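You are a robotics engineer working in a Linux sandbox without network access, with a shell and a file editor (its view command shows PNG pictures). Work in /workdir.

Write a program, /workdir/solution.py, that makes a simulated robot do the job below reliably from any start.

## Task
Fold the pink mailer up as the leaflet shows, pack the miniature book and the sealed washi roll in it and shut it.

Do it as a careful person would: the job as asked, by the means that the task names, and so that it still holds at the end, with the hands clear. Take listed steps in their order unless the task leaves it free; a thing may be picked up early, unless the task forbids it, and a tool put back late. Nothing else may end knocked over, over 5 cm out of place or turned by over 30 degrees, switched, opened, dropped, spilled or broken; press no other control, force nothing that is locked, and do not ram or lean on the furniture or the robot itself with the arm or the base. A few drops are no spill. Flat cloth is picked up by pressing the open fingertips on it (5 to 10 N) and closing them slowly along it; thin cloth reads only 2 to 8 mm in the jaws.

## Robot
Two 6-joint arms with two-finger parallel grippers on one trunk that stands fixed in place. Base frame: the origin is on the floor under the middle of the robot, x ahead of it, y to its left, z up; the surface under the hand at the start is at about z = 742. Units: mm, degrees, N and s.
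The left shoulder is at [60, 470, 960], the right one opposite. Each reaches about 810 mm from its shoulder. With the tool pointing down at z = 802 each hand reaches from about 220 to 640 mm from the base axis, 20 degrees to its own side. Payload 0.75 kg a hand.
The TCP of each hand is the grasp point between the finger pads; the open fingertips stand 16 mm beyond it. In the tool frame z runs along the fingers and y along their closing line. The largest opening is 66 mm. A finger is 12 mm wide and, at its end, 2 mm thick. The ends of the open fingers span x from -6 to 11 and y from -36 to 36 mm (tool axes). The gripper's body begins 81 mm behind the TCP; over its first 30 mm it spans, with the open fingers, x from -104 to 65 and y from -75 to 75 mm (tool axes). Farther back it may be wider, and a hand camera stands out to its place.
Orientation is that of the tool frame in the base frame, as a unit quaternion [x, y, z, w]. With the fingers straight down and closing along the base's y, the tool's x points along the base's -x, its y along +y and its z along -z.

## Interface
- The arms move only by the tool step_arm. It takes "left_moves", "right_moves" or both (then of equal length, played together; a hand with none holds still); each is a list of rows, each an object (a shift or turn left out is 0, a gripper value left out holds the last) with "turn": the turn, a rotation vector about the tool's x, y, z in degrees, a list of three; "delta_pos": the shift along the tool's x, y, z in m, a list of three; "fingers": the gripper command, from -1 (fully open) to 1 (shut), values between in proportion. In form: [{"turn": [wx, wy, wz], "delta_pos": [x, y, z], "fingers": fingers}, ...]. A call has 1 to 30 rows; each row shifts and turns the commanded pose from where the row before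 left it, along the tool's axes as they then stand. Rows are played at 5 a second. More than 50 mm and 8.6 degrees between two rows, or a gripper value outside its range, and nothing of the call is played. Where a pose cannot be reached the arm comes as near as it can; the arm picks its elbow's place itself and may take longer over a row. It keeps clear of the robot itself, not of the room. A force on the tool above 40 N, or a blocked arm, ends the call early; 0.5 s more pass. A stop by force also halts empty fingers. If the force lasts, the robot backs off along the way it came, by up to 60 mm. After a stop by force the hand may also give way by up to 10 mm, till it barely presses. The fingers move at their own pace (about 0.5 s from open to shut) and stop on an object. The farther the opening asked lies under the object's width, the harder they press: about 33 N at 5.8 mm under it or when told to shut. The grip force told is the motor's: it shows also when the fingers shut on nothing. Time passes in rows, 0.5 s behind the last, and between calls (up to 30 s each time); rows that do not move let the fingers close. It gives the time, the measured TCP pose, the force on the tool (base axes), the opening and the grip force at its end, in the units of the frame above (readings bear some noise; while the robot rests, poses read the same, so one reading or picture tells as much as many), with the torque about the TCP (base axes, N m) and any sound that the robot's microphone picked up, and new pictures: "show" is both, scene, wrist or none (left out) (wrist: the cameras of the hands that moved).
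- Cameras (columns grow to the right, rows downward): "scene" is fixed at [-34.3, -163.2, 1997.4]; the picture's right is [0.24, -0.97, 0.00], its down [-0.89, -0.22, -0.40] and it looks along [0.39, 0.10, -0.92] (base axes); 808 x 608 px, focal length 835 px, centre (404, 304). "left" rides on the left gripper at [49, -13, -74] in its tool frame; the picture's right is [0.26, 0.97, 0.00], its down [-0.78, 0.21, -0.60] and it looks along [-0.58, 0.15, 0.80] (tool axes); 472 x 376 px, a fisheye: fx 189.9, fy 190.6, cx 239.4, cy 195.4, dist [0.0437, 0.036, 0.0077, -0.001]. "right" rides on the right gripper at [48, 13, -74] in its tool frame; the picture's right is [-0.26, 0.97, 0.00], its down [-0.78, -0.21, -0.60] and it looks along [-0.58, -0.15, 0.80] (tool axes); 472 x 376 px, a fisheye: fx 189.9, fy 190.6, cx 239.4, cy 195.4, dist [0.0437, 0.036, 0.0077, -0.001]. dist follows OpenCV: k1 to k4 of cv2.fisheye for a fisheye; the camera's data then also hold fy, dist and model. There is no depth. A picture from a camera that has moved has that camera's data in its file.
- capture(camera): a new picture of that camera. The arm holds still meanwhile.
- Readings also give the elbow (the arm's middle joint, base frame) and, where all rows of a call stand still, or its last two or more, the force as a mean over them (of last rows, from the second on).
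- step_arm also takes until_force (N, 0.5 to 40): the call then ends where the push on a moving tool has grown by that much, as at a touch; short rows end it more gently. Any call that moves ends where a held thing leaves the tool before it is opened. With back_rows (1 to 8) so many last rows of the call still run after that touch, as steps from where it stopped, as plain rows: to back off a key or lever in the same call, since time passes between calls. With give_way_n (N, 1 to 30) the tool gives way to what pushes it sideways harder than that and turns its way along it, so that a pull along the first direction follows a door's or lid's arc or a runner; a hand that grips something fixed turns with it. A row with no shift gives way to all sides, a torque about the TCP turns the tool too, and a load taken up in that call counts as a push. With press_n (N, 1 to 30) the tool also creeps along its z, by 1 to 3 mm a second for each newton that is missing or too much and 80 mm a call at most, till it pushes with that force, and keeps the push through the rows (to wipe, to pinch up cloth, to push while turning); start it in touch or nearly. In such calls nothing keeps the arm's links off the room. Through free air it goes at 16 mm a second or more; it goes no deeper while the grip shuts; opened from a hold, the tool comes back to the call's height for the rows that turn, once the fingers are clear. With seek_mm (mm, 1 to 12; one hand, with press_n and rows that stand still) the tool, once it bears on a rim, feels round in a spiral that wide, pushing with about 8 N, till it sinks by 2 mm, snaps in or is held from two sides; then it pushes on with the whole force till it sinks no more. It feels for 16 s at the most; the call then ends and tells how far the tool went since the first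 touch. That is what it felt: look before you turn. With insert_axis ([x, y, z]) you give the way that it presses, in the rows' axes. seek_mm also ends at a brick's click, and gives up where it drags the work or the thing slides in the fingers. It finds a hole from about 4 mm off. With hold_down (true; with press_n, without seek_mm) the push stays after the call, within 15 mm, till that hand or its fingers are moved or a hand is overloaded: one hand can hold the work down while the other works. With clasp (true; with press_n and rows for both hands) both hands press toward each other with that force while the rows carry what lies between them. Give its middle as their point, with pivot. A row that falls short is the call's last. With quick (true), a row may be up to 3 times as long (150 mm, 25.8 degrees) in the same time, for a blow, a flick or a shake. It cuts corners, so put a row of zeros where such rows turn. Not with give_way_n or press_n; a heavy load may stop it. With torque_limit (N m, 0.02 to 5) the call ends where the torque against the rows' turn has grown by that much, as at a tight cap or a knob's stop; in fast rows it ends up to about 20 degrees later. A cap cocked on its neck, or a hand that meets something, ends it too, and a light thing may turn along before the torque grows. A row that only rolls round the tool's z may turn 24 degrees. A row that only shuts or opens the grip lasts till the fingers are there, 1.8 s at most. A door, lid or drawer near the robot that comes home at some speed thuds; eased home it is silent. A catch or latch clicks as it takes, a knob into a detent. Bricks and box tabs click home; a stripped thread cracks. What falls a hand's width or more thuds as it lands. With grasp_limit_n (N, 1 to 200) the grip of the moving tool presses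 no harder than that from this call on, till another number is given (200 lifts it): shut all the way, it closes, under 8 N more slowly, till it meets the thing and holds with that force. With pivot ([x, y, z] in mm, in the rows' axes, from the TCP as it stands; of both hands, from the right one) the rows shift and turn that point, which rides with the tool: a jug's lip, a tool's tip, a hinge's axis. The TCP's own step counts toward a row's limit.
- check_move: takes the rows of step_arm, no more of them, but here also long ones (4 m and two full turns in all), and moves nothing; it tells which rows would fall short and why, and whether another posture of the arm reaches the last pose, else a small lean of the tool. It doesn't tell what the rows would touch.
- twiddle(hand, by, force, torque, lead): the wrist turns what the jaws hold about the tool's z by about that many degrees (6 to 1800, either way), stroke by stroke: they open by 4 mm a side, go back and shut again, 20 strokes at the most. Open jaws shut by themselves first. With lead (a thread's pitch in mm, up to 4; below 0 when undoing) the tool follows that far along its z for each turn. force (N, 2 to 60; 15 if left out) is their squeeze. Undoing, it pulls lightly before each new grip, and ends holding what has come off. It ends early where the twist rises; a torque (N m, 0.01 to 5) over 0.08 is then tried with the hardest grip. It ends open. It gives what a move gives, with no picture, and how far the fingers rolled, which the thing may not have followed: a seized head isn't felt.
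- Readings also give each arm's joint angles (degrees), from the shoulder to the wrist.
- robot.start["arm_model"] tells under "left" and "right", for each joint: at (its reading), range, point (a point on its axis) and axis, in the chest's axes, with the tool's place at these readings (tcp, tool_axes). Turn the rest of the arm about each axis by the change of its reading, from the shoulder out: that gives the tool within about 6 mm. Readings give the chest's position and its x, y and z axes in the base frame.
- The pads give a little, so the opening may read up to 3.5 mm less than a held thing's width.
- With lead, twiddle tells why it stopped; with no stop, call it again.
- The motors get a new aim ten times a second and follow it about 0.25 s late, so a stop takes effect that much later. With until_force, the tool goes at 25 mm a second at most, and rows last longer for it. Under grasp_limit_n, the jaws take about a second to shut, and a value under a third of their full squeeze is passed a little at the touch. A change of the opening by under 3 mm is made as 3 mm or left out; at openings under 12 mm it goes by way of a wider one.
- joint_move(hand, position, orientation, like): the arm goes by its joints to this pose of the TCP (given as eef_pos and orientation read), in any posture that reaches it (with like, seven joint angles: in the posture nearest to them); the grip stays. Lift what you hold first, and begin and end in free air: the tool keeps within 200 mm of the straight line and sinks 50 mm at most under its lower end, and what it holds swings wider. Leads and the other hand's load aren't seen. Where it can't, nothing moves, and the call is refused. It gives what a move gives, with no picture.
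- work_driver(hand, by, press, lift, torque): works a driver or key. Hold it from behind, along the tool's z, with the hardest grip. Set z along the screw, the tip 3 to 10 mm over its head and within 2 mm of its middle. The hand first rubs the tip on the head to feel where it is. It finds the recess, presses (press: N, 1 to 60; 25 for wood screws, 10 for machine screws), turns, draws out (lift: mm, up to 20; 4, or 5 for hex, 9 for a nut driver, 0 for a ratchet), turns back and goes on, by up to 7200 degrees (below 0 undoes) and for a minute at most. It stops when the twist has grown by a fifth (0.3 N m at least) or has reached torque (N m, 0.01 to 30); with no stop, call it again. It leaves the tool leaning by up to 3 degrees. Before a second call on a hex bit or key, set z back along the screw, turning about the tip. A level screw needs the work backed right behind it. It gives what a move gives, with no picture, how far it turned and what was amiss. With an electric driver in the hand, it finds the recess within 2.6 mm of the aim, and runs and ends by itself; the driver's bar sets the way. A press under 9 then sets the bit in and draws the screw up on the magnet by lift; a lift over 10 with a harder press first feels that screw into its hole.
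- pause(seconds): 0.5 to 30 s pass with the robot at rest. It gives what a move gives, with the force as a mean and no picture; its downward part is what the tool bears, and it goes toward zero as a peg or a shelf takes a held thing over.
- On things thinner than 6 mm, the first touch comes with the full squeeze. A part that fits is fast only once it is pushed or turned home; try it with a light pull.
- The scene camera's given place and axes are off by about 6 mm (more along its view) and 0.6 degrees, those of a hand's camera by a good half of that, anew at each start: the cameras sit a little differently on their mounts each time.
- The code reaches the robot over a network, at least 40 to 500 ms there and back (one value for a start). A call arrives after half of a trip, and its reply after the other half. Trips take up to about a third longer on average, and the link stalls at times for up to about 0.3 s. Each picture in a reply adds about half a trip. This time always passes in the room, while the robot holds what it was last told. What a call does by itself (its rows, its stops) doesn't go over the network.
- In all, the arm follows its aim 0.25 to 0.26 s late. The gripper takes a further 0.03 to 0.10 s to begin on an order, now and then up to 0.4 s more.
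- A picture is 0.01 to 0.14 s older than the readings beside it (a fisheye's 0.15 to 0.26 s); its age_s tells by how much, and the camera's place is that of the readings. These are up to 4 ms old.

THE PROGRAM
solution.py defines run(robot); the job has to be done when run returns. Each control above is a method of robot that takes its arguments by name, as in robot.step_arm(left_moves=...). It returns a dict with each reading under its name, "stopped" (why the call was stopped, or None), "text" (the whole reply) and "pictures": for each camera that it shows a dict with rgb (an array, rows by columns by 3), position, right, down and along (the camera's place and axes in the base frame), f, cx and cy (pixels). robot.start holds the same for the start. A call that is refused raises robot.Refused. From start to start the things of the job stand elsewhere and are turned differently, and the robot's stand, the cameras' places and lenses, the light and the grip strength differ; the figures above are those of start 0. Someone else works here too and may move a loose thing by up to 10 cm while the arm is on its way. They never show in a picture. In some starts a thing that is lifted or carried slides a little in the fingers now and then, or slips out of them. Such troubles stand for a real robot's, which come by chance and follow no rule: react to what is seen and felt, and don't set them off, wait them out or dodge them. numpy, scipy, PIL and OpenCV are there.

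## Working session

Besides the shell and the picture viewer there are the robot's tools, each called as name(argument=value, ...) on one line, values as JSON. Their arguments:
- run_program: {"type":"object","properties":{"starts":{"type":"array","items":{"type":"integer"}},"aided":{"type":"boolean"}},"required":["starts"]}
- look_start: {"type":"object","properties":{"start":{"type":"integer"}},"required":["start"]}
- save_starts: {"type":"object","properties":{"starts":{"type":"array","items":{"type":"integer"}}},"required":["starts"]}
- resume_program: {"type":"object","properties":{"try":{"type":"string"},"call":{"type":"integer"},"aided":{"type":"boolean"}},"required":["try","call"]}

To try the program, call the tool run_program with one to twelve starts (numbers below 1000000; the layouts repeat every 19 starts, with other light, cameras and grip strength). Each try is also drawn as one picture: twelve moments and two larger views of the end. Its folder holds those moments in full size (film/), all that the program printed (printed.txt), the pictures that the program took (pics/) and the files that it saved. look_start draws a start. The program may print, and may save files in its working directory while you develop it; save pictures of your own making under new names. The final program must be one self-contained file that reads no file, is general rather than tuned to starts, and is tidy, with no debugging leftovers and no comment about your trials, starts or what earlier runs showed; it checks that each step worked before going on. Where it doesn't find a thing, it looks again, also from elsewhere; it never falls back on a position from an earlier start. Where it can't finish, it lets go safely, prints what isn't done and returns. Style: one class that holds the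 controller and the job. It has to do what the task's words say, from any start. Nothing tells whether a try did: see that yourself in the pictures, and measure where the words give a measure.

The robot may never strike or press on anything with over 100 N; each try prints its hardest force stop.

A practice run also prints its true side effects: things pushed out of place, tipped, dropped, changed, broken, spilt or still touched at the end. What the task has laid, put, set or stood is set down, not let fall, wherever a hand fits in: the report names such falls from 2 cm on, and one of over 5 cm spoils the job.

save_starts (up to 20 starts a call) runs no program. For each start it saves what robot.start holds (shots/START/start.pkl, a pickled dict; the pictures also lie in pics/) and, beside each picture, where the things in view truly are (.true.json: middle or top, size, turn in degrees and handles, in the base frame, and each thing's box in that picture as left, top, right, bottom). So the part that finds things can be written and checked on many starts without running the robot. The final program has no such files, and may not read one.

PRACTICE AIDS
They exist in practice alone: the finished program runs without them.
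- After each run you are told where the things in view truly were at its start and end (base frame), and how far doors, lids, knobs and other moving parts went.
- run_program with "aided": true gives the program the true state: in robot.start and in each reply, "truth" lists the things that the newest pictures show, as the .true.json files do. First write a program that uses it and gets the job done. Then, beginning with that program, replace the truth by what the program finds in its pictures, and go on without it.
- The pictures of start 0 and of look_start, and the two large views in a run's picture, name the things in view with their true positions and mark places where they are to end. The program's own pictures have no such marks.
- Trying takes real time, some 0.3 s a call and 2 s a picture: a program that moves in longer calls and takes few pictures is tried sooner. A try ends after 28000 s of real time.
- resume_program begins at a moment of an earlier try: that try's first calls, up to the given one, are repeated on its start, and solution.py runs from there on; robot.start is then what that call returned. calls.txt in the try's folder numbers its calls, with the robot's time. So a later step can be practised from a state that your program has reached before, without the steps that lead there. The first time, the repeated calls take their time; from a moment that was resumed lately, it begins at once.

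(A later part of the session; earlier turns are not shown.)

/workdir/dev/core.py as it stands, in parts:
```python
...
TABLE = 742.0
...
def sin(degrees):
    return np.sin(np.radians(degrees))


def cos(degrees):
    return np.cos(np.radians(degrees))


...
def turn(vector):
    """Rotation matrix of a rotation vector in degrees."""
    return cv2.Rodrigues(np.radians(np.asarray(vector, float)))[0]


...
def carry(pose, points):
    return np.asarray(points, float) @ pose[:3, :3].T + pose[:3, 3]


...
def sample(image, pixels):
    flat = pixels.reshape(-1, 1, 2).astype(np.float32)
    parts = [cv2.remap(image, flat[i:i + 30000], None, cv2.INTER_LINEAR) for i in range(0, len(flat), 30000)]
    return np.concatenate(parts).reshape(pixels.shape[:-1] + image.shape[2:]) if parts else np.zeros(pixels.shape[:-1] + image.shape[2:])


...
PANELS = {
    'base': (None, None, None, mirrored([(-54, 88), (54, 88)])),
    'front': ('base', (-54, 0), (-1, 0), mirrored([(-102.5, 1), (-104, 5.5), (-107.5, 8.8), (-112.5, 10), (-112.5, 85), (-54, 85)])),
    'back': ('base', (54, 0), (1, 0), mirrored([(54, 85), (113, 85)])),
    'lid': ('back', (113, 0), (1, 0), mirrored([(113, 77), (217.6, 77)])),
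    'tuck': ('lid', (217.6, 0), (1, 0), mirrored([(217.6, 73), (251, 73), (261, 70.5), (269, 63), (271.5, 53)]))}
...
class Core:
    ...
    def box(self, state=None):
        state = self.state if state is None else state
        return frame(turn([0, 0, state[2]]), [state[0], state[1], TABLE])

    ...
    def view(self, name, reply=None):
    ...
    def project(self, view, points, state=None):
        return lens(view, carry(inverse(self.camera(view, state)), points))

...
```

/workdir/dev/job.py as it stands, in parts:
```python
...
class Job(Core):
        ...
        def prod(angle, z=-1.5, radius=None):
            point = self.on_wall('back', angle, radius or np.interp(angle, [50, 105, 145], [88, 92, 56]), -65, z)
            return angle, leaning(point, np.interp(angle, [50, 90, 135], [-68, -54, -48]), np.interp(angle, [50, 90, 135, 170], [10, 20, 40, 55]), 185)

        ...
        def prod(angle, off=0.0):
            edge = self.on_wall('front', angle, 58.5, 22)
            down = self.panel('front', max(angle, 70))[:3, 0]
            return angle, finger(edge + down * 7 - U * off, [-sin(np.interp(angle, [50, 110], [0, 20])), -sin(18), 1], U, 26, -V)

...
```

View /workdir/runs/060_start10/film.png

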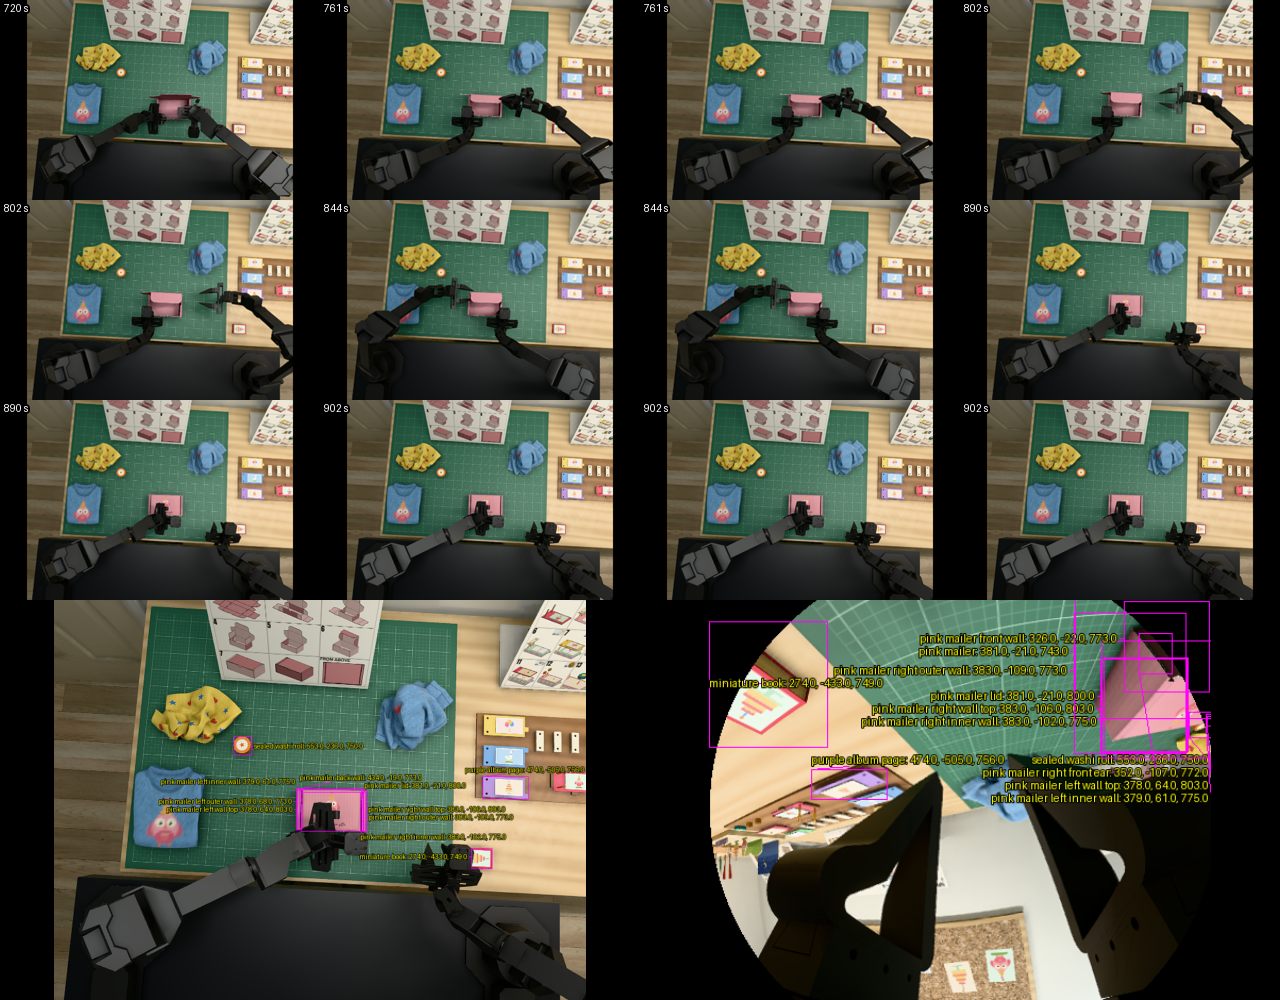

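```bash
cd /workdir && ls shots/3 shots/3/pics && python3 - <<'E'
import json,glob,cv2,numpy as np
t=json.load(open(glob.glob('shots/3/pics/*scene.true.json')[0]))
print(type(t)); 
L=t if isinstance(t,list) else t.get('things') or t
for x in L:
    if any(k in x['name'] for k in('book','roll','inside')) or 'goal' in str(x): print(x)
rows=[[],[]]
for k in range(19):
    f=glob.glob(f'shots/{k}/pics/*scene.true.json')[0];L=json.load(open(f));im=cv2.imread(f.replace('.true.json','.png'))
    L=L if isinstance(L,list) else L['things']
    for r,n in enumerate(('miniature book','sealed washi roll')):
        x=[x for x in L if x['name']==n]
        if not x: rows[r].append(np.zeros((128,128,3),np.uint8));continue
        b=x[0]['box'];c=(int((b[0]+b[2])/2),int((b[1]+b[3])/2))
        rows[r].append(cv2.resize(im[c[1]-32:c[1]+32,c[0]-32:c[0]+32],None,fx=2,fy=2,interpolation=cv2.INTER_CUBIC))
z=np.zeros((128,128,3),np.uint8)
cv2.imwrite('tmp/a.png',np.vstack([np.hstack((r+[z])[i:i+10]) for r in rows for i in(0,10)]))
E
```

```text
shots/3:
pics
start.pkl

shots/3/pics:
000_left.json
000_left.png
000_left.true.json
000_right.json
000_right.png
000_right.true.json
000_scene.json
000_scene.png
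000_scene.true.json
<class 'dict'>
{'name': 'miniature book', 'centre': [436.0, -261.0, 751.0], 'size': [52.0, 70.0, 18.0], 'yaw': 31.0, 'tilt': 0, 'foot_top_z': [742.0, 760.0], 'box': [464, 452, 525, 510]}
{'name': 'pink mailer inside', 'top': [303.0, 0.0, 745.0], 'size': [132.0, 81.0], 'yaw': -72.0}
{'name': 'sealed washi roll', 'centre': [512.0, 220.0, 750.0], 'size': [48.0, 48.0, 16.0], 'yaw': -93.0, 'tilt': 0, 'foot_top_z': [742.0, 758.0], 'box': [414, 172, 443, 201]}
```

View /workdir/tmp/a.png

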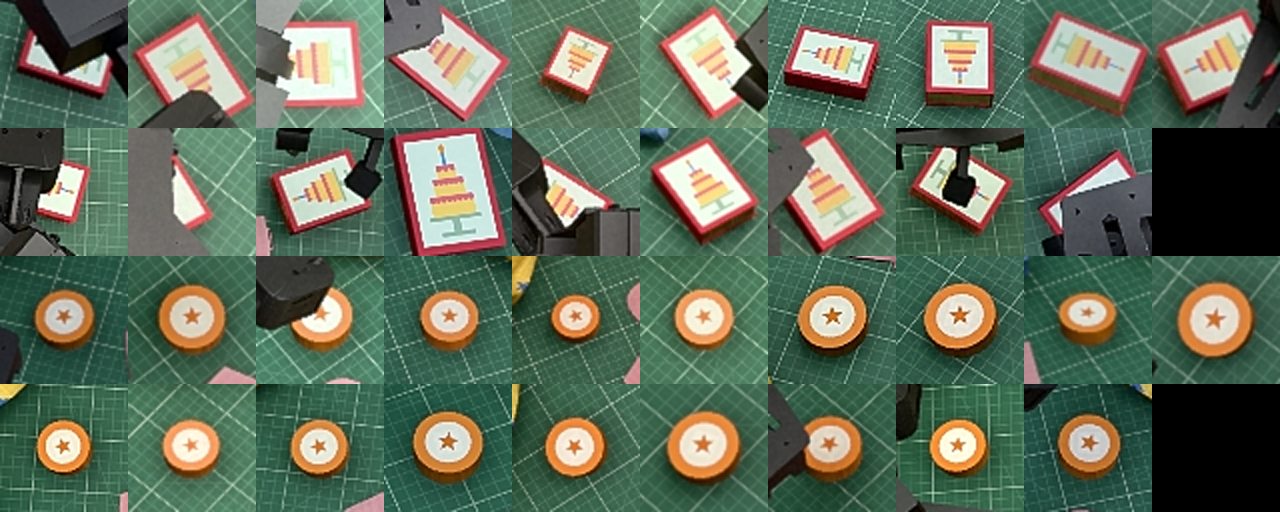

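```bash
cd /workdir && cat > tmp/lab.py <<'E'
import sys;sys.path.insert(0,'dev')
from core import *
import json,glob,pickle
out={'miniature book':[],'sealed washi roll':[]}
for k in range(19):
    st=pickle.load(open(f'shots/{k}/start.pkl','rb'))
    class R: start=st
    J=Core(R)
    for cam in('scene','left','right'):
        v=J.view(cam,st);L=json.load(open(f'shots/{k}/pics/000_{cam}.true.json'))['things']
        for x in L:
            if x['name'] in out and cam=='scene':
                g=np.arange(-50,50,.5)+.25
                P=np.stack(np.broadcast_arrays(g[:,None],g[None],0),-1)@turn([0,0,x['yaw']]).T+[*x['centre'][:2],x['foot_top_z'][1]]
                out[x['name']].append((k,sample(v['rgb'],J.project(v,P))))
    print(k,np.round(st['pictures']['scene']['position']),round(st['pictures']['scene']['f']),st['pictures']['scene']['rgb'].shape,[ (np.round(x['centre'][:2]).astype(int).tolist(),x['yaw']) for n in out for x in json.load(open(f'shots/{k}/pics/000_scene.true.json'))['things'] if x['name']==n])
ims=[dict(out['miniature book'])[k] for k in(13,7,6,15,8,4)],[dict(out['sealed washi roll'])[k] for k in(13,7,6,15,8,4)]
cv2.imwrite('tmp/a.png',np.vstack([np.hstack(r) for r in ims])[...,::-1])
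E
python3 tmp/lab.py
```

```text
0 [ -34. -163. 1997.] 835 (608, 808, 3) [([458, -277], -5.0), ([524, 143], -107.0)]
1 [ 317.  -64. 1754.] 706 (608, 808, 3) [([523, -151], 172.0), ([498, 223], -109.0)]
2 [ 208. -325. 1790.] 738 (608, 808, 3) [([392, -404], 53.0), ([551, 99], -120.0)]
3 [ 285. -312. 1706.] 651 (608, 808, 3) [([436, -261], 31.0), ([512, 220], -93.0)]
4 [  68.  268. 1844.] 588 (608, 808, 3) [([502, -374], 37.0), ([589, 106], -93.0)]
5 [ 261. -149. 1777.] 652 (608, 808, 3) [([470, -245], 165.0), ([549, 131], -99.0)]
6 [ 277.  607. 1851.] 835 (608, 808, 3) [([522, -271], -89.0), ([586, 165], -85.0)]
7 [ 173.  533. 1808.] 835 (608, 808, 3) [([508, -198], 30.0), ([584, 242], -70.0)]
8 [  14. -676. 1757.] 835 (608, 808, 3) [([513, -156], -145.0), ([479, 252], -115.0)]
9 [ 303.  243. 1716.] 730 (608, 808, 3) [([433, -163], -29.0), ([521, 274], -79.0)]
10 [ 317.   11. 1786.] 570 (608, 808, 3) [([476, -193], 166.0), ([553, 236], -68.0)]
11 [ 200. -260. 1727.] 631 (608, 808, 3) [([476, -302], 159.0), ([563, 112], -103.0)]
12 [ 176. -134. 1844.] 667 (608, 808, 3) [([442, -346], 25.0), ([535, 88], -61.0)]
13 [ 277. -330. 1720.] 794 (608, 808, 3) [([524, -312], -14.0), ([512, 159], -100.0)]
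14 [ 306.  110. 1730.] 587 (608, 808, 3) [([468, -152], 114.0), ([546, 258], -86.0)]
15 [ 114.  354. 1841.] 835 (608, 808, 3) [([511, -215], -108.0), ([535, 164], -69.0)]
16 [ 146. -270. 1708.] 716 (608, 808, 3) [([503, -255], -17.0), ([479, 155], -80.0)]
17 [ 137.  -24. 1724.] 586 (608, 808, 3) [([428, -258], 142.0), ([550, 189], -94.0)]
18 [ 345. -315. 1748.] 684 (608, 808, 3) [([481, -353], -67.0), ([542, 108], -106.0)]
```

View /workdir/tmp/a.png

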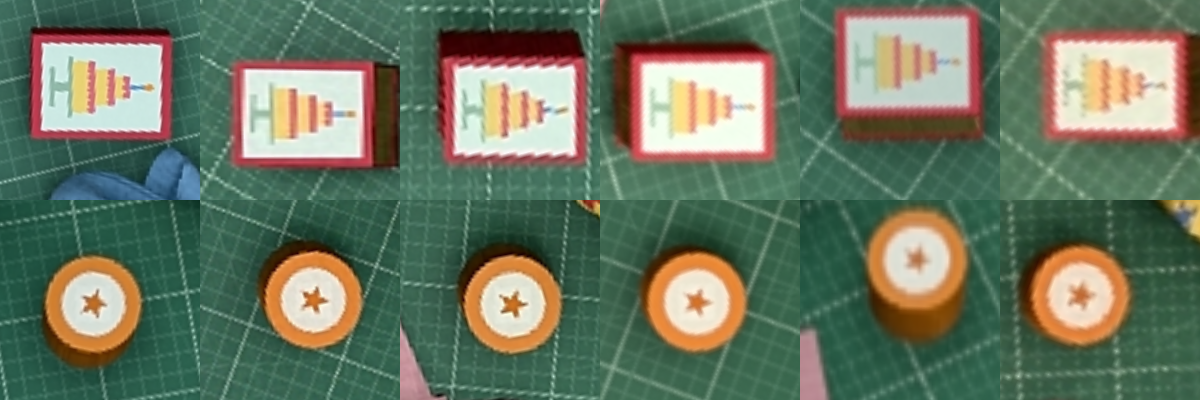

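```bash
cd /workdir && cat > tmp/lay2.py <<'E'
import sys;sys.path.insert(0,'dev')
from core import *
import json,glob,pickle
ims=[]
for k in range(19):
    st=pickle.load(open(f'shots/{k}/start.pkl','rb'))
    class R: start=st
    J=Core(R);v=J.view('scene',st)
    c=3.2;xs,ys=np.arange(780,130,-c),np.arange(520,-600,-c)
    im=sample(v['rgb'],J.project(v,np.stack(np.broadcast_arrays(xs[:,None],ys[None],TABLE),-1)))[...,::-1].copy()
    px=lambda P:np.round(np.c_[(520-P[:,1])/c,(780-P[:,0])/c]).astype(np.int32)
    B=J.box([362,-100,0])
    for n,p in PANELS.items(): cv2.polylines(im,[px(carry(B,np.c_[np.array(p[3]),np.zeros(len(p[3]))]))],1,(255,255,0))
    cv2.circle(im,tuple(map(int,px(np.array([[270,-430]]))[0])),13,(0,255,255))
    cv2.putText(im,str(k),(3,15),0,.55,(0,0,255),2);ims.append(im)
ims.append(ims[0]*0)
cv2.imwrite('tmp/a.png',np.vstack([np.hstack(ims[i:i+4]) for i in range(0,20,4)]))
E
python3 tmp/lay2.py
```

```text
(no output)
```

View /workdir/tmp/a.png

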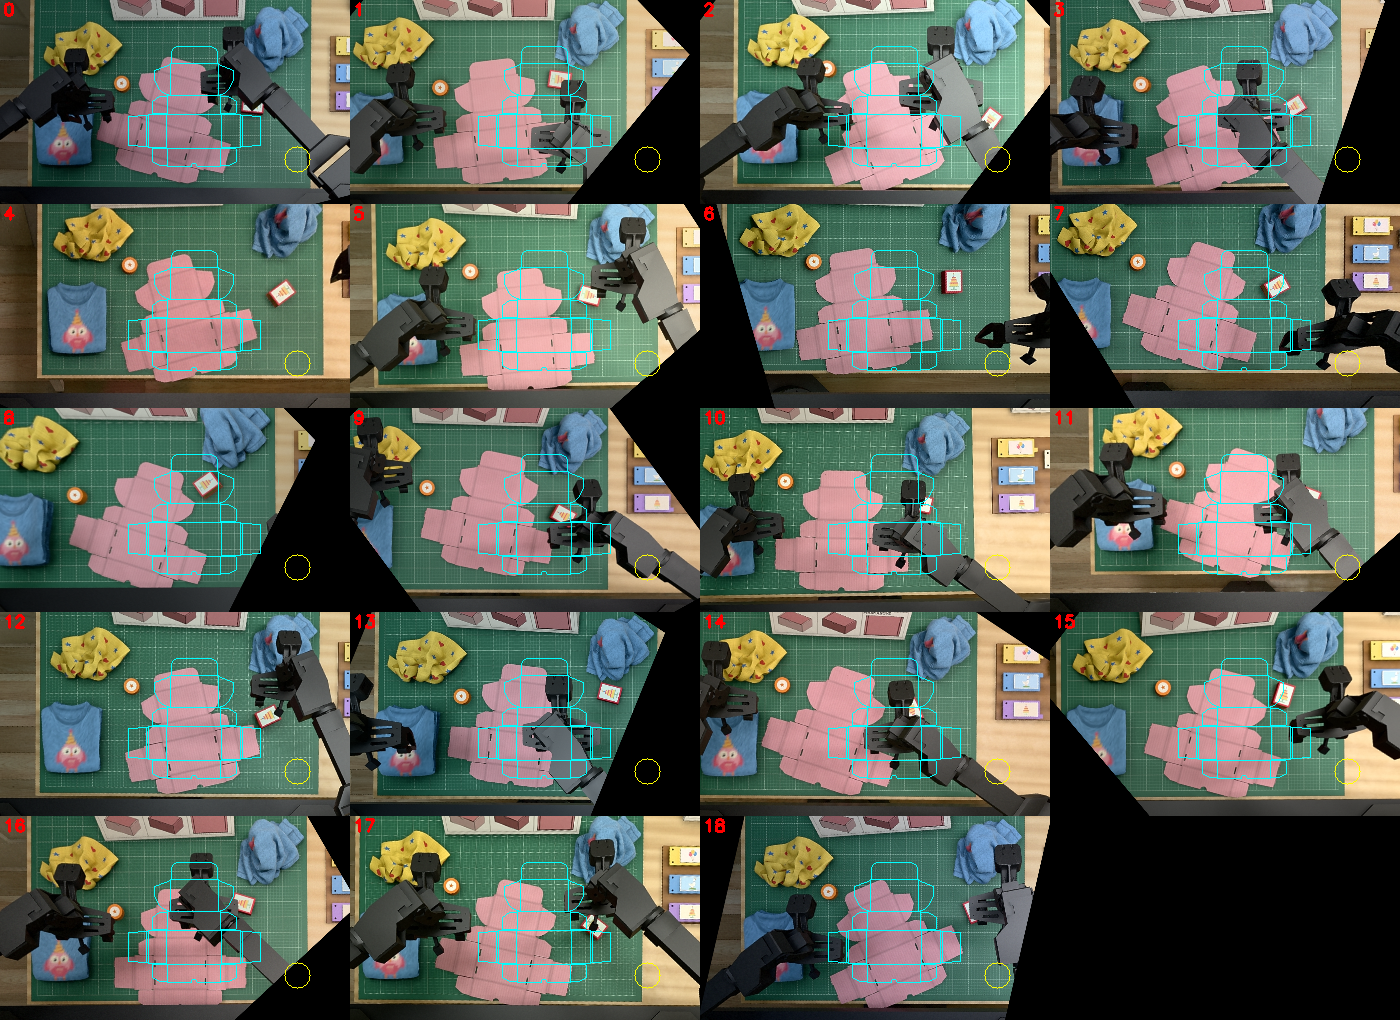

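```bash
cd /workdir && cat > tmp/find.py <<'E'
import sys;sys.path.insert(0,'dev')
from core import *
import json,glob,pickle,time
def ramp(v,a,b): return np.clip((v-a)/(b-a),0,1)
def maps(view):
    r,g,b=cv2.split(np.log(cv2.GaussianBlur(view['rgb'].astype(np.float32),(0,0),0.6)+20))
    red,yellow=r-g,g-b
    view['book']=ramp(red,.42,.75)*ramp(yellow,.3,.1)
    view['roll']=ramp(red,.2,.38)*ramp(yellow,.25,.45)
    view['white']=ramp(abs(red),.3,.15)*ramp(abs(yellow),.3,.15)*ramp(g,4.5,4.9)
H={'book':18,'roll':16}
def match(J,name,view,centre,reach,cell):
    grid=np.arange(-reach,reach+.1,cell)
    pixels=J.project(view,np.stack(np.broadcast_arrays(centre[0]+grid[:,None],centre[1]+grid[None],TABLE+H[name]),-1))
    colour,white=sample(view[name],pixels),sample(view['white'],pixels)
    half=int(45/cell);offs=np.arange(-half,half+1)*cell
    best=(0,*centre,0)
    for yaw in (range(-90,90,3) if name=='book' else [0]):
        a,b=abs(offs[:,None]*cos(yaw)+offs*sin(yaw)),abs(offs*cos(yaw)-offs[:,None]*sin(yaw))
        depth=np.minimum(26-a,35-b) if name=='book' else 24-np.hypot(a,b)
        rim=4.3 if name=='book' else 8.5
        masks=[ramp(depth,lo-cell/2,lo+cell/2)*ramp(depth,hi+cell/2,hi-cell/2) for lo,hi in((0,rim),(rim,rim+6))]
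        s=np.prod([cv2.matchTemplate(c,(m/m.sum()).astype(np.float32),cv2.TM_CCORR).clip(0) for c,m in zip((colour,white),masks)],0)**.5
        i,j=np.unravel_index(s.argmax(),s.shape)
        best=max(best,(float(s[i,j]),centre[0]+grid[i+half],centre[1]+grid[j+half],yaw))
    return best
if __name__=='__main__':
  for k in range(19):
    st=pickle.load(open(f'shots/{k}/start.pkl','rb'))
    class R: start=st
    J=Core(R);T={x['name'].split()[-1]:x for x in json.load(open(f'shots/{k}/pics/000_scene.true.json'))['things']}
    o=[];t=time.time()
    for name,cams,c in(('book',('scene','right'),(420,-270)),('roll',('scene','left'),(480,180))):
        for cam in cams:
            v=J.view(cam,st);maps(v);s,x,y,a=match(J,name,v,c,330,2)
            o.append(f"{s:.2f} d{np.hypot(x-T[name]['centre'][0],y-T[name]['centre'][1]):3.0f}"+(f" a{(a-T[name]['yaw']+90)%180-90:3.0f}" if name=='book' else ''))
    print(f'{k:2}',' | '.join(o),round(time.time()-t,1))
E
python3 tmp/find.py
```

```text
 0 0.44 d 20 a -1 | 0.57 d 14 a -1 | 0.85 d 22 | 0.55 d 11 0.3
 1 0.49 d  3 a -1 | 0.18 d170 a-25 | 0.87 d  5 | 0.57 d 11 0.3
 2 0.33 d  3 a  1 | 0.36 d 35 a  1 | 0.52 d  9 | 0.48 d 11 0.3
 3 0.58 d  1 a  2 | 0.57 d 19 a -1 | 0.81 d  4 | 0.49 d 27 0.3
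 4 0.48 d 10 a -1 | 0.44 d 13 a -1 | 0.83 d 11 | 0.12 d398 0.3
 5 0.52 d 14 a  0 | 0.40 d 11 a  3 | 0.73 d 11 | 0.42 d 13 0.3
 6 0.68 d  9 a -1 | 0.31 d  7 a -1 | 0.86 d  6 | 0.00 d321 0.3
 7 0.70 d  8 a  0 | 0.46 d 16 a  0 | 0.88 d  6 | 0.03 d142 0.3
 8 0.61 d 18 a  1 | 0.04 d407 a-53 | 0.79 d 21 | 0.36 d  9 0.3
 9 0.53 d  7 a  2 | 0.52 d  3 a -1 | 0.87 d  1 | 0.53 d 20 0.3
10 0.35 d 12 a  2 | 0.46 d 48 a  5 | 0.84 d 12 | 0.70 d 10 0.3
11 0.31 d 10 a-90 | 0.33 d 11 a -3 | 0.71 d 16 | 0.32 d 16 0.3
12 0.60 d 14 a -1 | 0.49 d 14 a  2 | 0.83 d 11 | 0.37 d 34 0.3
13 0.80 d  6 a -1 | 0.48 d 17 a  2 | 0.85 d  5 | 0.49 d 39 0.3
14 0.19 d  6 a  0 | 0.44 d  9 a -3 | 0.89 d  3 | 0.63 d  9 0.3
15 0.67 d  3 a  0 | 0.30 d249 a-90 | 0.88 d  2 | 0.17 d 34 0.3
16 0.59 d  7 a -1 | 0.49 d 13 a  2 | 0.80 d 11 | 0.67 d 24 0.3
17 0.63 d  4 a -1 | 0.64 d 32 a -4 | 0.85 d  5 | 0.55 d 21 0.3
18 0.40 d  6 a -2 | 0.45 d  9 a -2 | 0.86 d  7 | 0.65 d 10 0.3
```

```bash
cd /workdir && cat runs/028_start10/solution.py; head -20 runs/028_start10/printed.txt | cut -c1-220; cat runs/020_start10/printed.txt | head -5 | cut -c1-250; cat runs/036_start10/printed.txt | cut -c1-170 | head -64
```

```text
import sys; sys.path.insert(0,'/workdir/dev')
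from job import *
from harness import *
def run(robot):
    j,at=begin(Job,robot)
    if at=='cal':
        j.park('left');j.park('right')
        j.carry_off('right',[476,-193],166,[265,-430],180)
        j.move(right=spot(inverse(j.box())@aim([350,-330,900],-UP,[0,-1,0]),OPEN))
        j.slide(WORK);j.park('left');j.slide(WORK);truth(j,'work',None);mark(j,'work')
    j.lever('right',[110.7,-92],U,56.7,10,1,force=16,squeeze=10,entry=[5,-12,0])
    j.doubt(4,2,back=(15,6));j.look('left','right');mark(j,'back15')
    j.lever('right',[-112.5,-35],-U,58.5,-10,-1,force=18,squeeze=11)
    j.doubt(4,2,front=(15,6));j.look('left','right');mark(j,'front15')
    j.lever('right',[0,-211],-V,57,10,1)
    j.doubt(4,2,**{'right inner':(18,6)});j.look('left','right')
    j.park('right')
    j.lever('left',[0,211],V,57,-33,-1,40)
    j.doubt(4,2,**{'left inner':(15,6)});j.look('left','right');mark(j,'levered')
RESUME cal 0.4
   look (199, 0.19) [365.8 -85.2  -1.3] {}
   look (145, 0.32) [365.4 -91.8   0.1] {}
[40] work [368.0, -87.0, 744.0] -89.0 0 
MARK work call 41
  (45) pressed [112.6 -92.    3.3] [ 47.5 -91.1   4.8] op 65.1 F [ 6  3 22] 
  (46) shut [110.8 -92.8   2.7] [ 47.9 -91.    4.5] op 63.0 F [ 4  0 24] 
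  (47) tilted [ 55.6 -98.2   7.3] op 0.0 F [1 0 2] 
  (49) off [110.2 -91.1  86. ] [ 44.5 -90.9  85.8] op 65.7 F [-5 -3  1] 
   look (111, 5.44) [351.8 -92.3  -1.8] {'back': -2}
MARK back15 call 52
  (56) pressed [-49.  -31.3   5.3] [-114.7  -30.7    3.9] op 65.7 F [-1  3 27] 
  (57) shut [-65.8 -30.6   4.6] [-114.1  -30.4    4. ] op 48.3 F [ 0 -1  5] 
  (58) tilted [-66.3 -23.7  27.9] op 0.0 F [-5 -4  2] 
  (60) off [-48.4 -18.4 107.6] [-114.3  -17.8  106.5] op 65.9 F [ 4  5 -1] 
   look (142, 1.77) [339.7 -93.    2.3] {'front': 11}
MARK front15 call 63
  (67) pressed [  -9.7 -195.4    5. ] [  -9.9 -130.     8.5] op 65.5 F [0 0 6] 
  (68) shut [ -10.  -166.6    5.3] op 0.0 F [ 1 -1  6] 
  (69) tilted [  -6.  -126.8    9.5] op 0.0 F [-3 -5  0] 
blank 0.91 [310.  66.   0.] (245, 0.14)
[(136, 0.12), (118, 0.18), (76, 0.15), (75, 0.24), (136, 0.17), (122, 0.13), (148, 0.13), (146, 0.09), (74, 0.24), (77, 0.33), (128, 0.12), (127, 0.12)]
MARK cal call 10
   look (121, 0.2) [345.4  12.9   0. ] {}
[18]  [347.0, 17.0, 744.0] -89.0 0 
RESUME work 0.4
  (47) pressed [ -0.3 210.8   2.5] [  0.2 145.    4.9] op 65.9 F [ 0  2 23] 
  (48) shut [ -0.3 210.9   2.5] [  0.2 145.4   4.7] op 65.5 F [-1  3 27] 
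  (49) tilted [ -0.4 192.8  42.1] [  1.  146.8   5.3] op 59.0 F [-1  6 20] Linner=35 Lwalltop=8 @369,-87,744 y1 t0
  (51) off [  0.1 230.5  83.9] [  0.4 164.6  83.9] op 65.9 F [ 2 -5 -3] Linner=12 @357,-82,744 y-2 t0
  (56) pressed [   1.6 -213.4    1.8] [   2.8 -147.7    3.7] op 65.7 F [ 3 -2 24] 
  (57) shut [   1.2 -206.8    1.9] [   2.6 -148.1    3.7] op 58.8 F [ 3  1 21] 
  (58) tilted [   2.6 -187.8   45.2] [   2.9 -147.3    4.7] op 57.3 F [-4 -6 26] Rinner=47 Linner=12 @357,-79,744 y-2 t0
  (60) off [  -0.1 -230.3   83.7] [   0.1 -164.6   83.5] op 65.7 F [ 5  3 -2] Linner=12 Rinner=19 @352,-75,744 y-1 t0
   look (53, 0.2) [350.4 -79.5  -1.8] {'left inner': 15, 'right inner': 18}
  (67) pressed [  80.9 -133.5    1.8] [ 81.5 -76.4   3.7] op 57.1 F [ 0  0 25] 
  (68) shut [  81.  -133.2    1.7] [ 81.6 -76.5   3.6] op 56.7 F [ 0 -1 26] 
  (69) tilted [  81.3 -120.3   34.5] [ 81.7 -78.8   4.3] op 51.4 F [-4 -6 20] Rbackear=42 Linner=12 Rinner=19 @352,-74,744 y-1 t0
  (71) off [  81.4 -160.5   84.7] [ 81.4 -94.6  84.7] op 65.9 F [ 6  6 -2] Linner=12 Rbackear=18 Rinner=19 @352,-73,744 y-1 t0
  (76) pressed [ -79.2 -133.9    1.2] [-79.  -76.2   3. ] op 57.8 F [-1 -3 25] 
  (77) shut [ -79.4 -129.9    1.6] [-79.2 -76.7   3.3] op 53.3 F [ 0 -1 25] 
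  (78) tilted [ -79.3 -117.2   33.9] [-79.  -76.1   3.8] op 51.0 F [-3 -7 21] Rfrontear=43 Linner=12 Rinner=19 Rbackear=18 @354,-70,744 y-1 t0
  (80) off [ -79.6 -158.    83.8] [-79.6 -92.3  83.9] op 65.7 F [ 3  4 -1] Rfrontear=17 Linner=12 Rinner=19 Rbackear=18 @354,-69,744 y-1 t0
   look (136, 0.26) [351.  -74.2  -1.5] {'left inner': 15, 'right front ear': 19, 'right back ear': 17, 'right inner': 19}
MARK pre call 83
  (95) corner 3.3 85.8 [ 98.9 -85.9   3.5] [ 99.2 -47.9  57.3] op 65.9 F [-5 -7  4] 
  (96) 12 f2.0 b2.2 [ 97.6 -84.7  10.9] F [ 7  1 -9] Rbackear=33 back=12 Rfrontear=17 @354,-69,743 y0 t0
  (97) 25 f4.1 b2.3 [ 94.2 -85.4  19.9] F [  7   1 -10] Rbackear=32 back=24 Rinner=19 @354,-69,744 y-1 t0
  (98) 38 f6.6 b1.2 [ 88.8 -85.7  29.2] F [ 6 -1 -8] Rbackear=28 back=38 Rinner=19 @354,-69,743 y0 t0
  (99) 50 f7.7 b0.1 [ 81.1 -85.8  36.7] F [ 6 -3  0] Rbackear=23 back=52 Rinner=19 @354,-69,743 y0 t0
  (100) 62 f7.8 b0.1 [ 72.8 -85.4  41.8] F [ 6 -4  1] Rbackear=23 back=64 Rinner=19 @354,-69,743 y0 t0
  (101) 75 f7.9 b0.3 [ 63.8 -85.4  44.9] F [ 6 -4  3] Rbackear=22 back=77 Rinner=19 Rfrontear=17 @354,-69,743 y0 t0
  (102) 88 f8.0 b0.3 [ 54.1 -85.4  45.7] F [ 6 -7  6] Rbackear=22 back=89 Rinner=19 Rfrontear=17 @354,-69,743 y0 t0
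  (103) 100 f8.0 b2.5 [ 47.  -86.6  43.8] F [11  0  0] Rbackear=24 back=96 Rinner=19 Rfrontear=17 @353,-70,743 y-1 t0
   look (100, 0.39) [350.  -75.8  -1.7] {'back': 47, 'left inner': 13, 'right front ear': 19, 'right back ear': 17, 'right inner': 19}
  (120) corner 1.9 86.4 [-94.7 -86.1   2.1] [-93.8 -48.8  55.5] op 65.1 F [ -3 -12  11] 
  (121) 12 f2.0 b2.0 [-97.1 -87.1   9.6] F [  0  -2 -11] Rfrontear=35 back=43 front=12 Linner=12 Rinner=19 @354,-71,743 y-1 t0
  (122) 25 f4.1 b2.0 [-94.4 -87.4  18.9] F [ -2  -2 -12] Rfrontear=36 back=43 front=24 Linner=12 Rinner=19 @354,-71,744 y-1 t0
  (123) 38 f5.7 b0.2 [-88.1 -87.   27.9] F [-4 -6 -9] Rfrontear=36 back=43 front=39 Rinner=19 Linner=12 @355,-71,744 y-1 t0
  (124) 50 f5.8 b-1.1 [-79.6 -87.5  34.2] F [-6 -5 -4] Rfrontear=34 back=43 front=53 Rinner=19 Linner=12 Rbackear=19 @356,-71,744 y0 t0
  (125) 62 f5.2 b-0.3 [-72.6 -87.8  38.8] F [-7 -5 -2] Rfrontear=33 back=43 front=63 Rinner=19 Linner=12 Rbackear=19 @357,-71,744 y0 t0
  (126) 75 f5.1 b-1.0 [-63.4 -88.7  42. ] F [-6 -5 -2] Rfrontear=31 back=43 front=71 Rinner=19 Rbackear=19 Linner=12 @359,-70,744 y1 t0
  (127) 88 f4.7 b-1.1 [-54.5 -88.6  43.2] F [-8 -6  2] Rfrontear=29 front=77 back=43 Rinner=19 Rbackear=19 Linner=12 @362,-69,743 y3 t0
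  (128) 100 f4.2 b-0.2 [-46.1 -86.9  44.2] F [-7 -6  4] Rfrontear=26 front=89 back=43 Rbackear=19 Rinner=19 Linner=12 @362,-69,743 y3 t0
   look (112, 0.26) [358.8 -74.    2.2] {'front': 46, 'back': 46, 'left inner': 13, 'right front ear': 17, 'right back ear': 17, 'right inner': 19}
MARK lifted call 135
  (140) hold [-30.  142.9   6.7] [ 35.9 143.7   6.6] op 65.9 F [ 4 -7 24] 
  (143) 60 f0.5 b0.4 [100.3 -65.8  75.2] F [ 8  1 -5] Lwalltop=3 Linner=12 Louter=2 Rlidwing=3 Rbackear=19 back=60 @364,-71,756 y3 t6
  (144) 75 f0.7 b-0.1 [ 79.2 -66.5  85.2] F [ 4  1 -4] Lwalltop=4 Linner=12 Louter=2 Rlidwing=4 Rbackear=19 back=73 @364,-70,758 y3 t7
  (145) 90 f0.7 b1.8 [ 58.6 -67.3  91.5] F [10  1  0] Lwalltop=3 Linner=12 Louter=2 Rbackear=19 back=90 @364,-71,755 y3 t5
  (146) 102 f1.5 b0.7 [ 38.7 -67.1  90.3] F [8 2 0] Linner=12 Rbackear=19 lid=3 back=102 Router=-2 @364,-71,744 y3 t1
  (147) 114 f1.9 b3.0 [ 24.9 -66.5  81. ] F [7 3 0] Linner=12 Louter=2 Rbackear=19 lid=4 back=113 Router=-7 @364,-71,746 y3 t2
  (148) 126 f3.3 b0.3 [ 13.6 -65.8  62.2] F [6 1 0] Linner=12 Rbackear=4 lid=3 Router=-2 back=128 Rfrontear=18 @364,-71,744 y3 t1
  (149) 138 f4.4 b2.5 [  9.3 -63.1  48.6] F [7 2 2] Linner=12 Lbackear=-3 Rbackear=-2 back=137 lid=2 Rfrontear=18 @364,-71,743 y3 t0
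  (150) 148 f5.7 b9.0 [  6.7 -57.6  44.8] F [ 5  2 10] Linner=12 Lbackear=-7 Rbackear=-7 back=141 lid=2 Rfrontear=18 @364,-71,743 y3 t0
  (151) 158 f10.8 b14.7 [  3.5 -56.3  40.6] F [ 5  1 18] Linner=12 Lbackear=-17 Rbackear=-18 back=145 lid=2 Rfrontear=18 @364,-71,743 y3 t0
  (152) 166 f13.0 b18.9 [  1.3 -56.8  36.8] F [ 3  0 26] Linner=12 Rbackear=-28 Lbackear=-27 back=149 lid=2 Rfrontear=18 @364,-71,743 y3 t0
  (153) 166 f13.0 b17.3 [  0.4 -56.5  35.3] F [ 2  1 21] Linner=12 Rbackear=-35 Lbackear=-35 back=151 lid=2 Rfrontear=18 @364,-71,743 y3 t0
  (159) 60 f0.5 b4.0 [-86.2  24.1  43.8] F [-3 -1 -2] Linner=12 front=57 Lbackear=-19 Rfrontear=18 back=87 @364,-71,743 y3 t0
  (160) 75 f1.9 b-0.3 [-68.3  24.2  50.5] F [ 2  6 -4] Linner=12 front=75 Lbackear=-19 back=87 Rfrontear=18 @364,-71,744 y3 t0
  (161) 90 f1.8 b3.1 [-58.5  24.2  52.2] F [ 1  6 -3] Linner=12 front=85 Lbackear=-19 back=87 Rfrontear=18 @364,-71,744 y3 t0
  (162) 102 f2.9 b2.1 [-46.9  24.2  52.2] F [-3  2  4] Linner=12 front=98 Lbackear=-19 back=87 Rfrontear=18 @364,-71,744 y3 t0
  (163) 114 f3.8 b2.8 [-37.1  24.1  49.5] F [-6 -4  5] Linner=12 front=111 Lbackear=-19 back=87 Rfrontear=18 @364,-71,746 y3 t1
  (164) 126 f5.1 b2.8 [-28.4  23.4  43.8] F [-5 -2  4] Linner=12 front=124 Lbackear=-19 back=87 Rfrontear=8 Router=-4 @364,-71,745 y3 t1
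  (165) 138 f6.7 b0.2 [-19.2  21.3  34.9] F [-10  -5   8] Linner=12 front=138 Lfrontear=-3 back=87 Lbackear=-19 Rfrontear=-2 Rbackear=-15 @364,-71,743 y3 t0
  (166) 148 f6.8 b4.2 [-15.6  21.6  31.9] F [-14 -11  20] Linner=12 front=143 Lfrontear=-11 back=86 Lbackear=-19 Rfrontear=-11 Rbackear=-15 @365,-71,743 y3 t0
  (167) 158 f9.9 b7.4 [14.7 19.9 36.1] F [-17 -17  29] Linner=12 front=148 Lfrontear=-24 back=86 Lbackear=-19 Rfrontear=-24 Rbackear=-15 @367,-70,743 y4 t0
STOPPED stopped in row 3 (right hand): the force on the tool passed its limit at 41 N (the readings are from after the stop); the commanded pose is now the measured one
Traceback (most recent call last):
```

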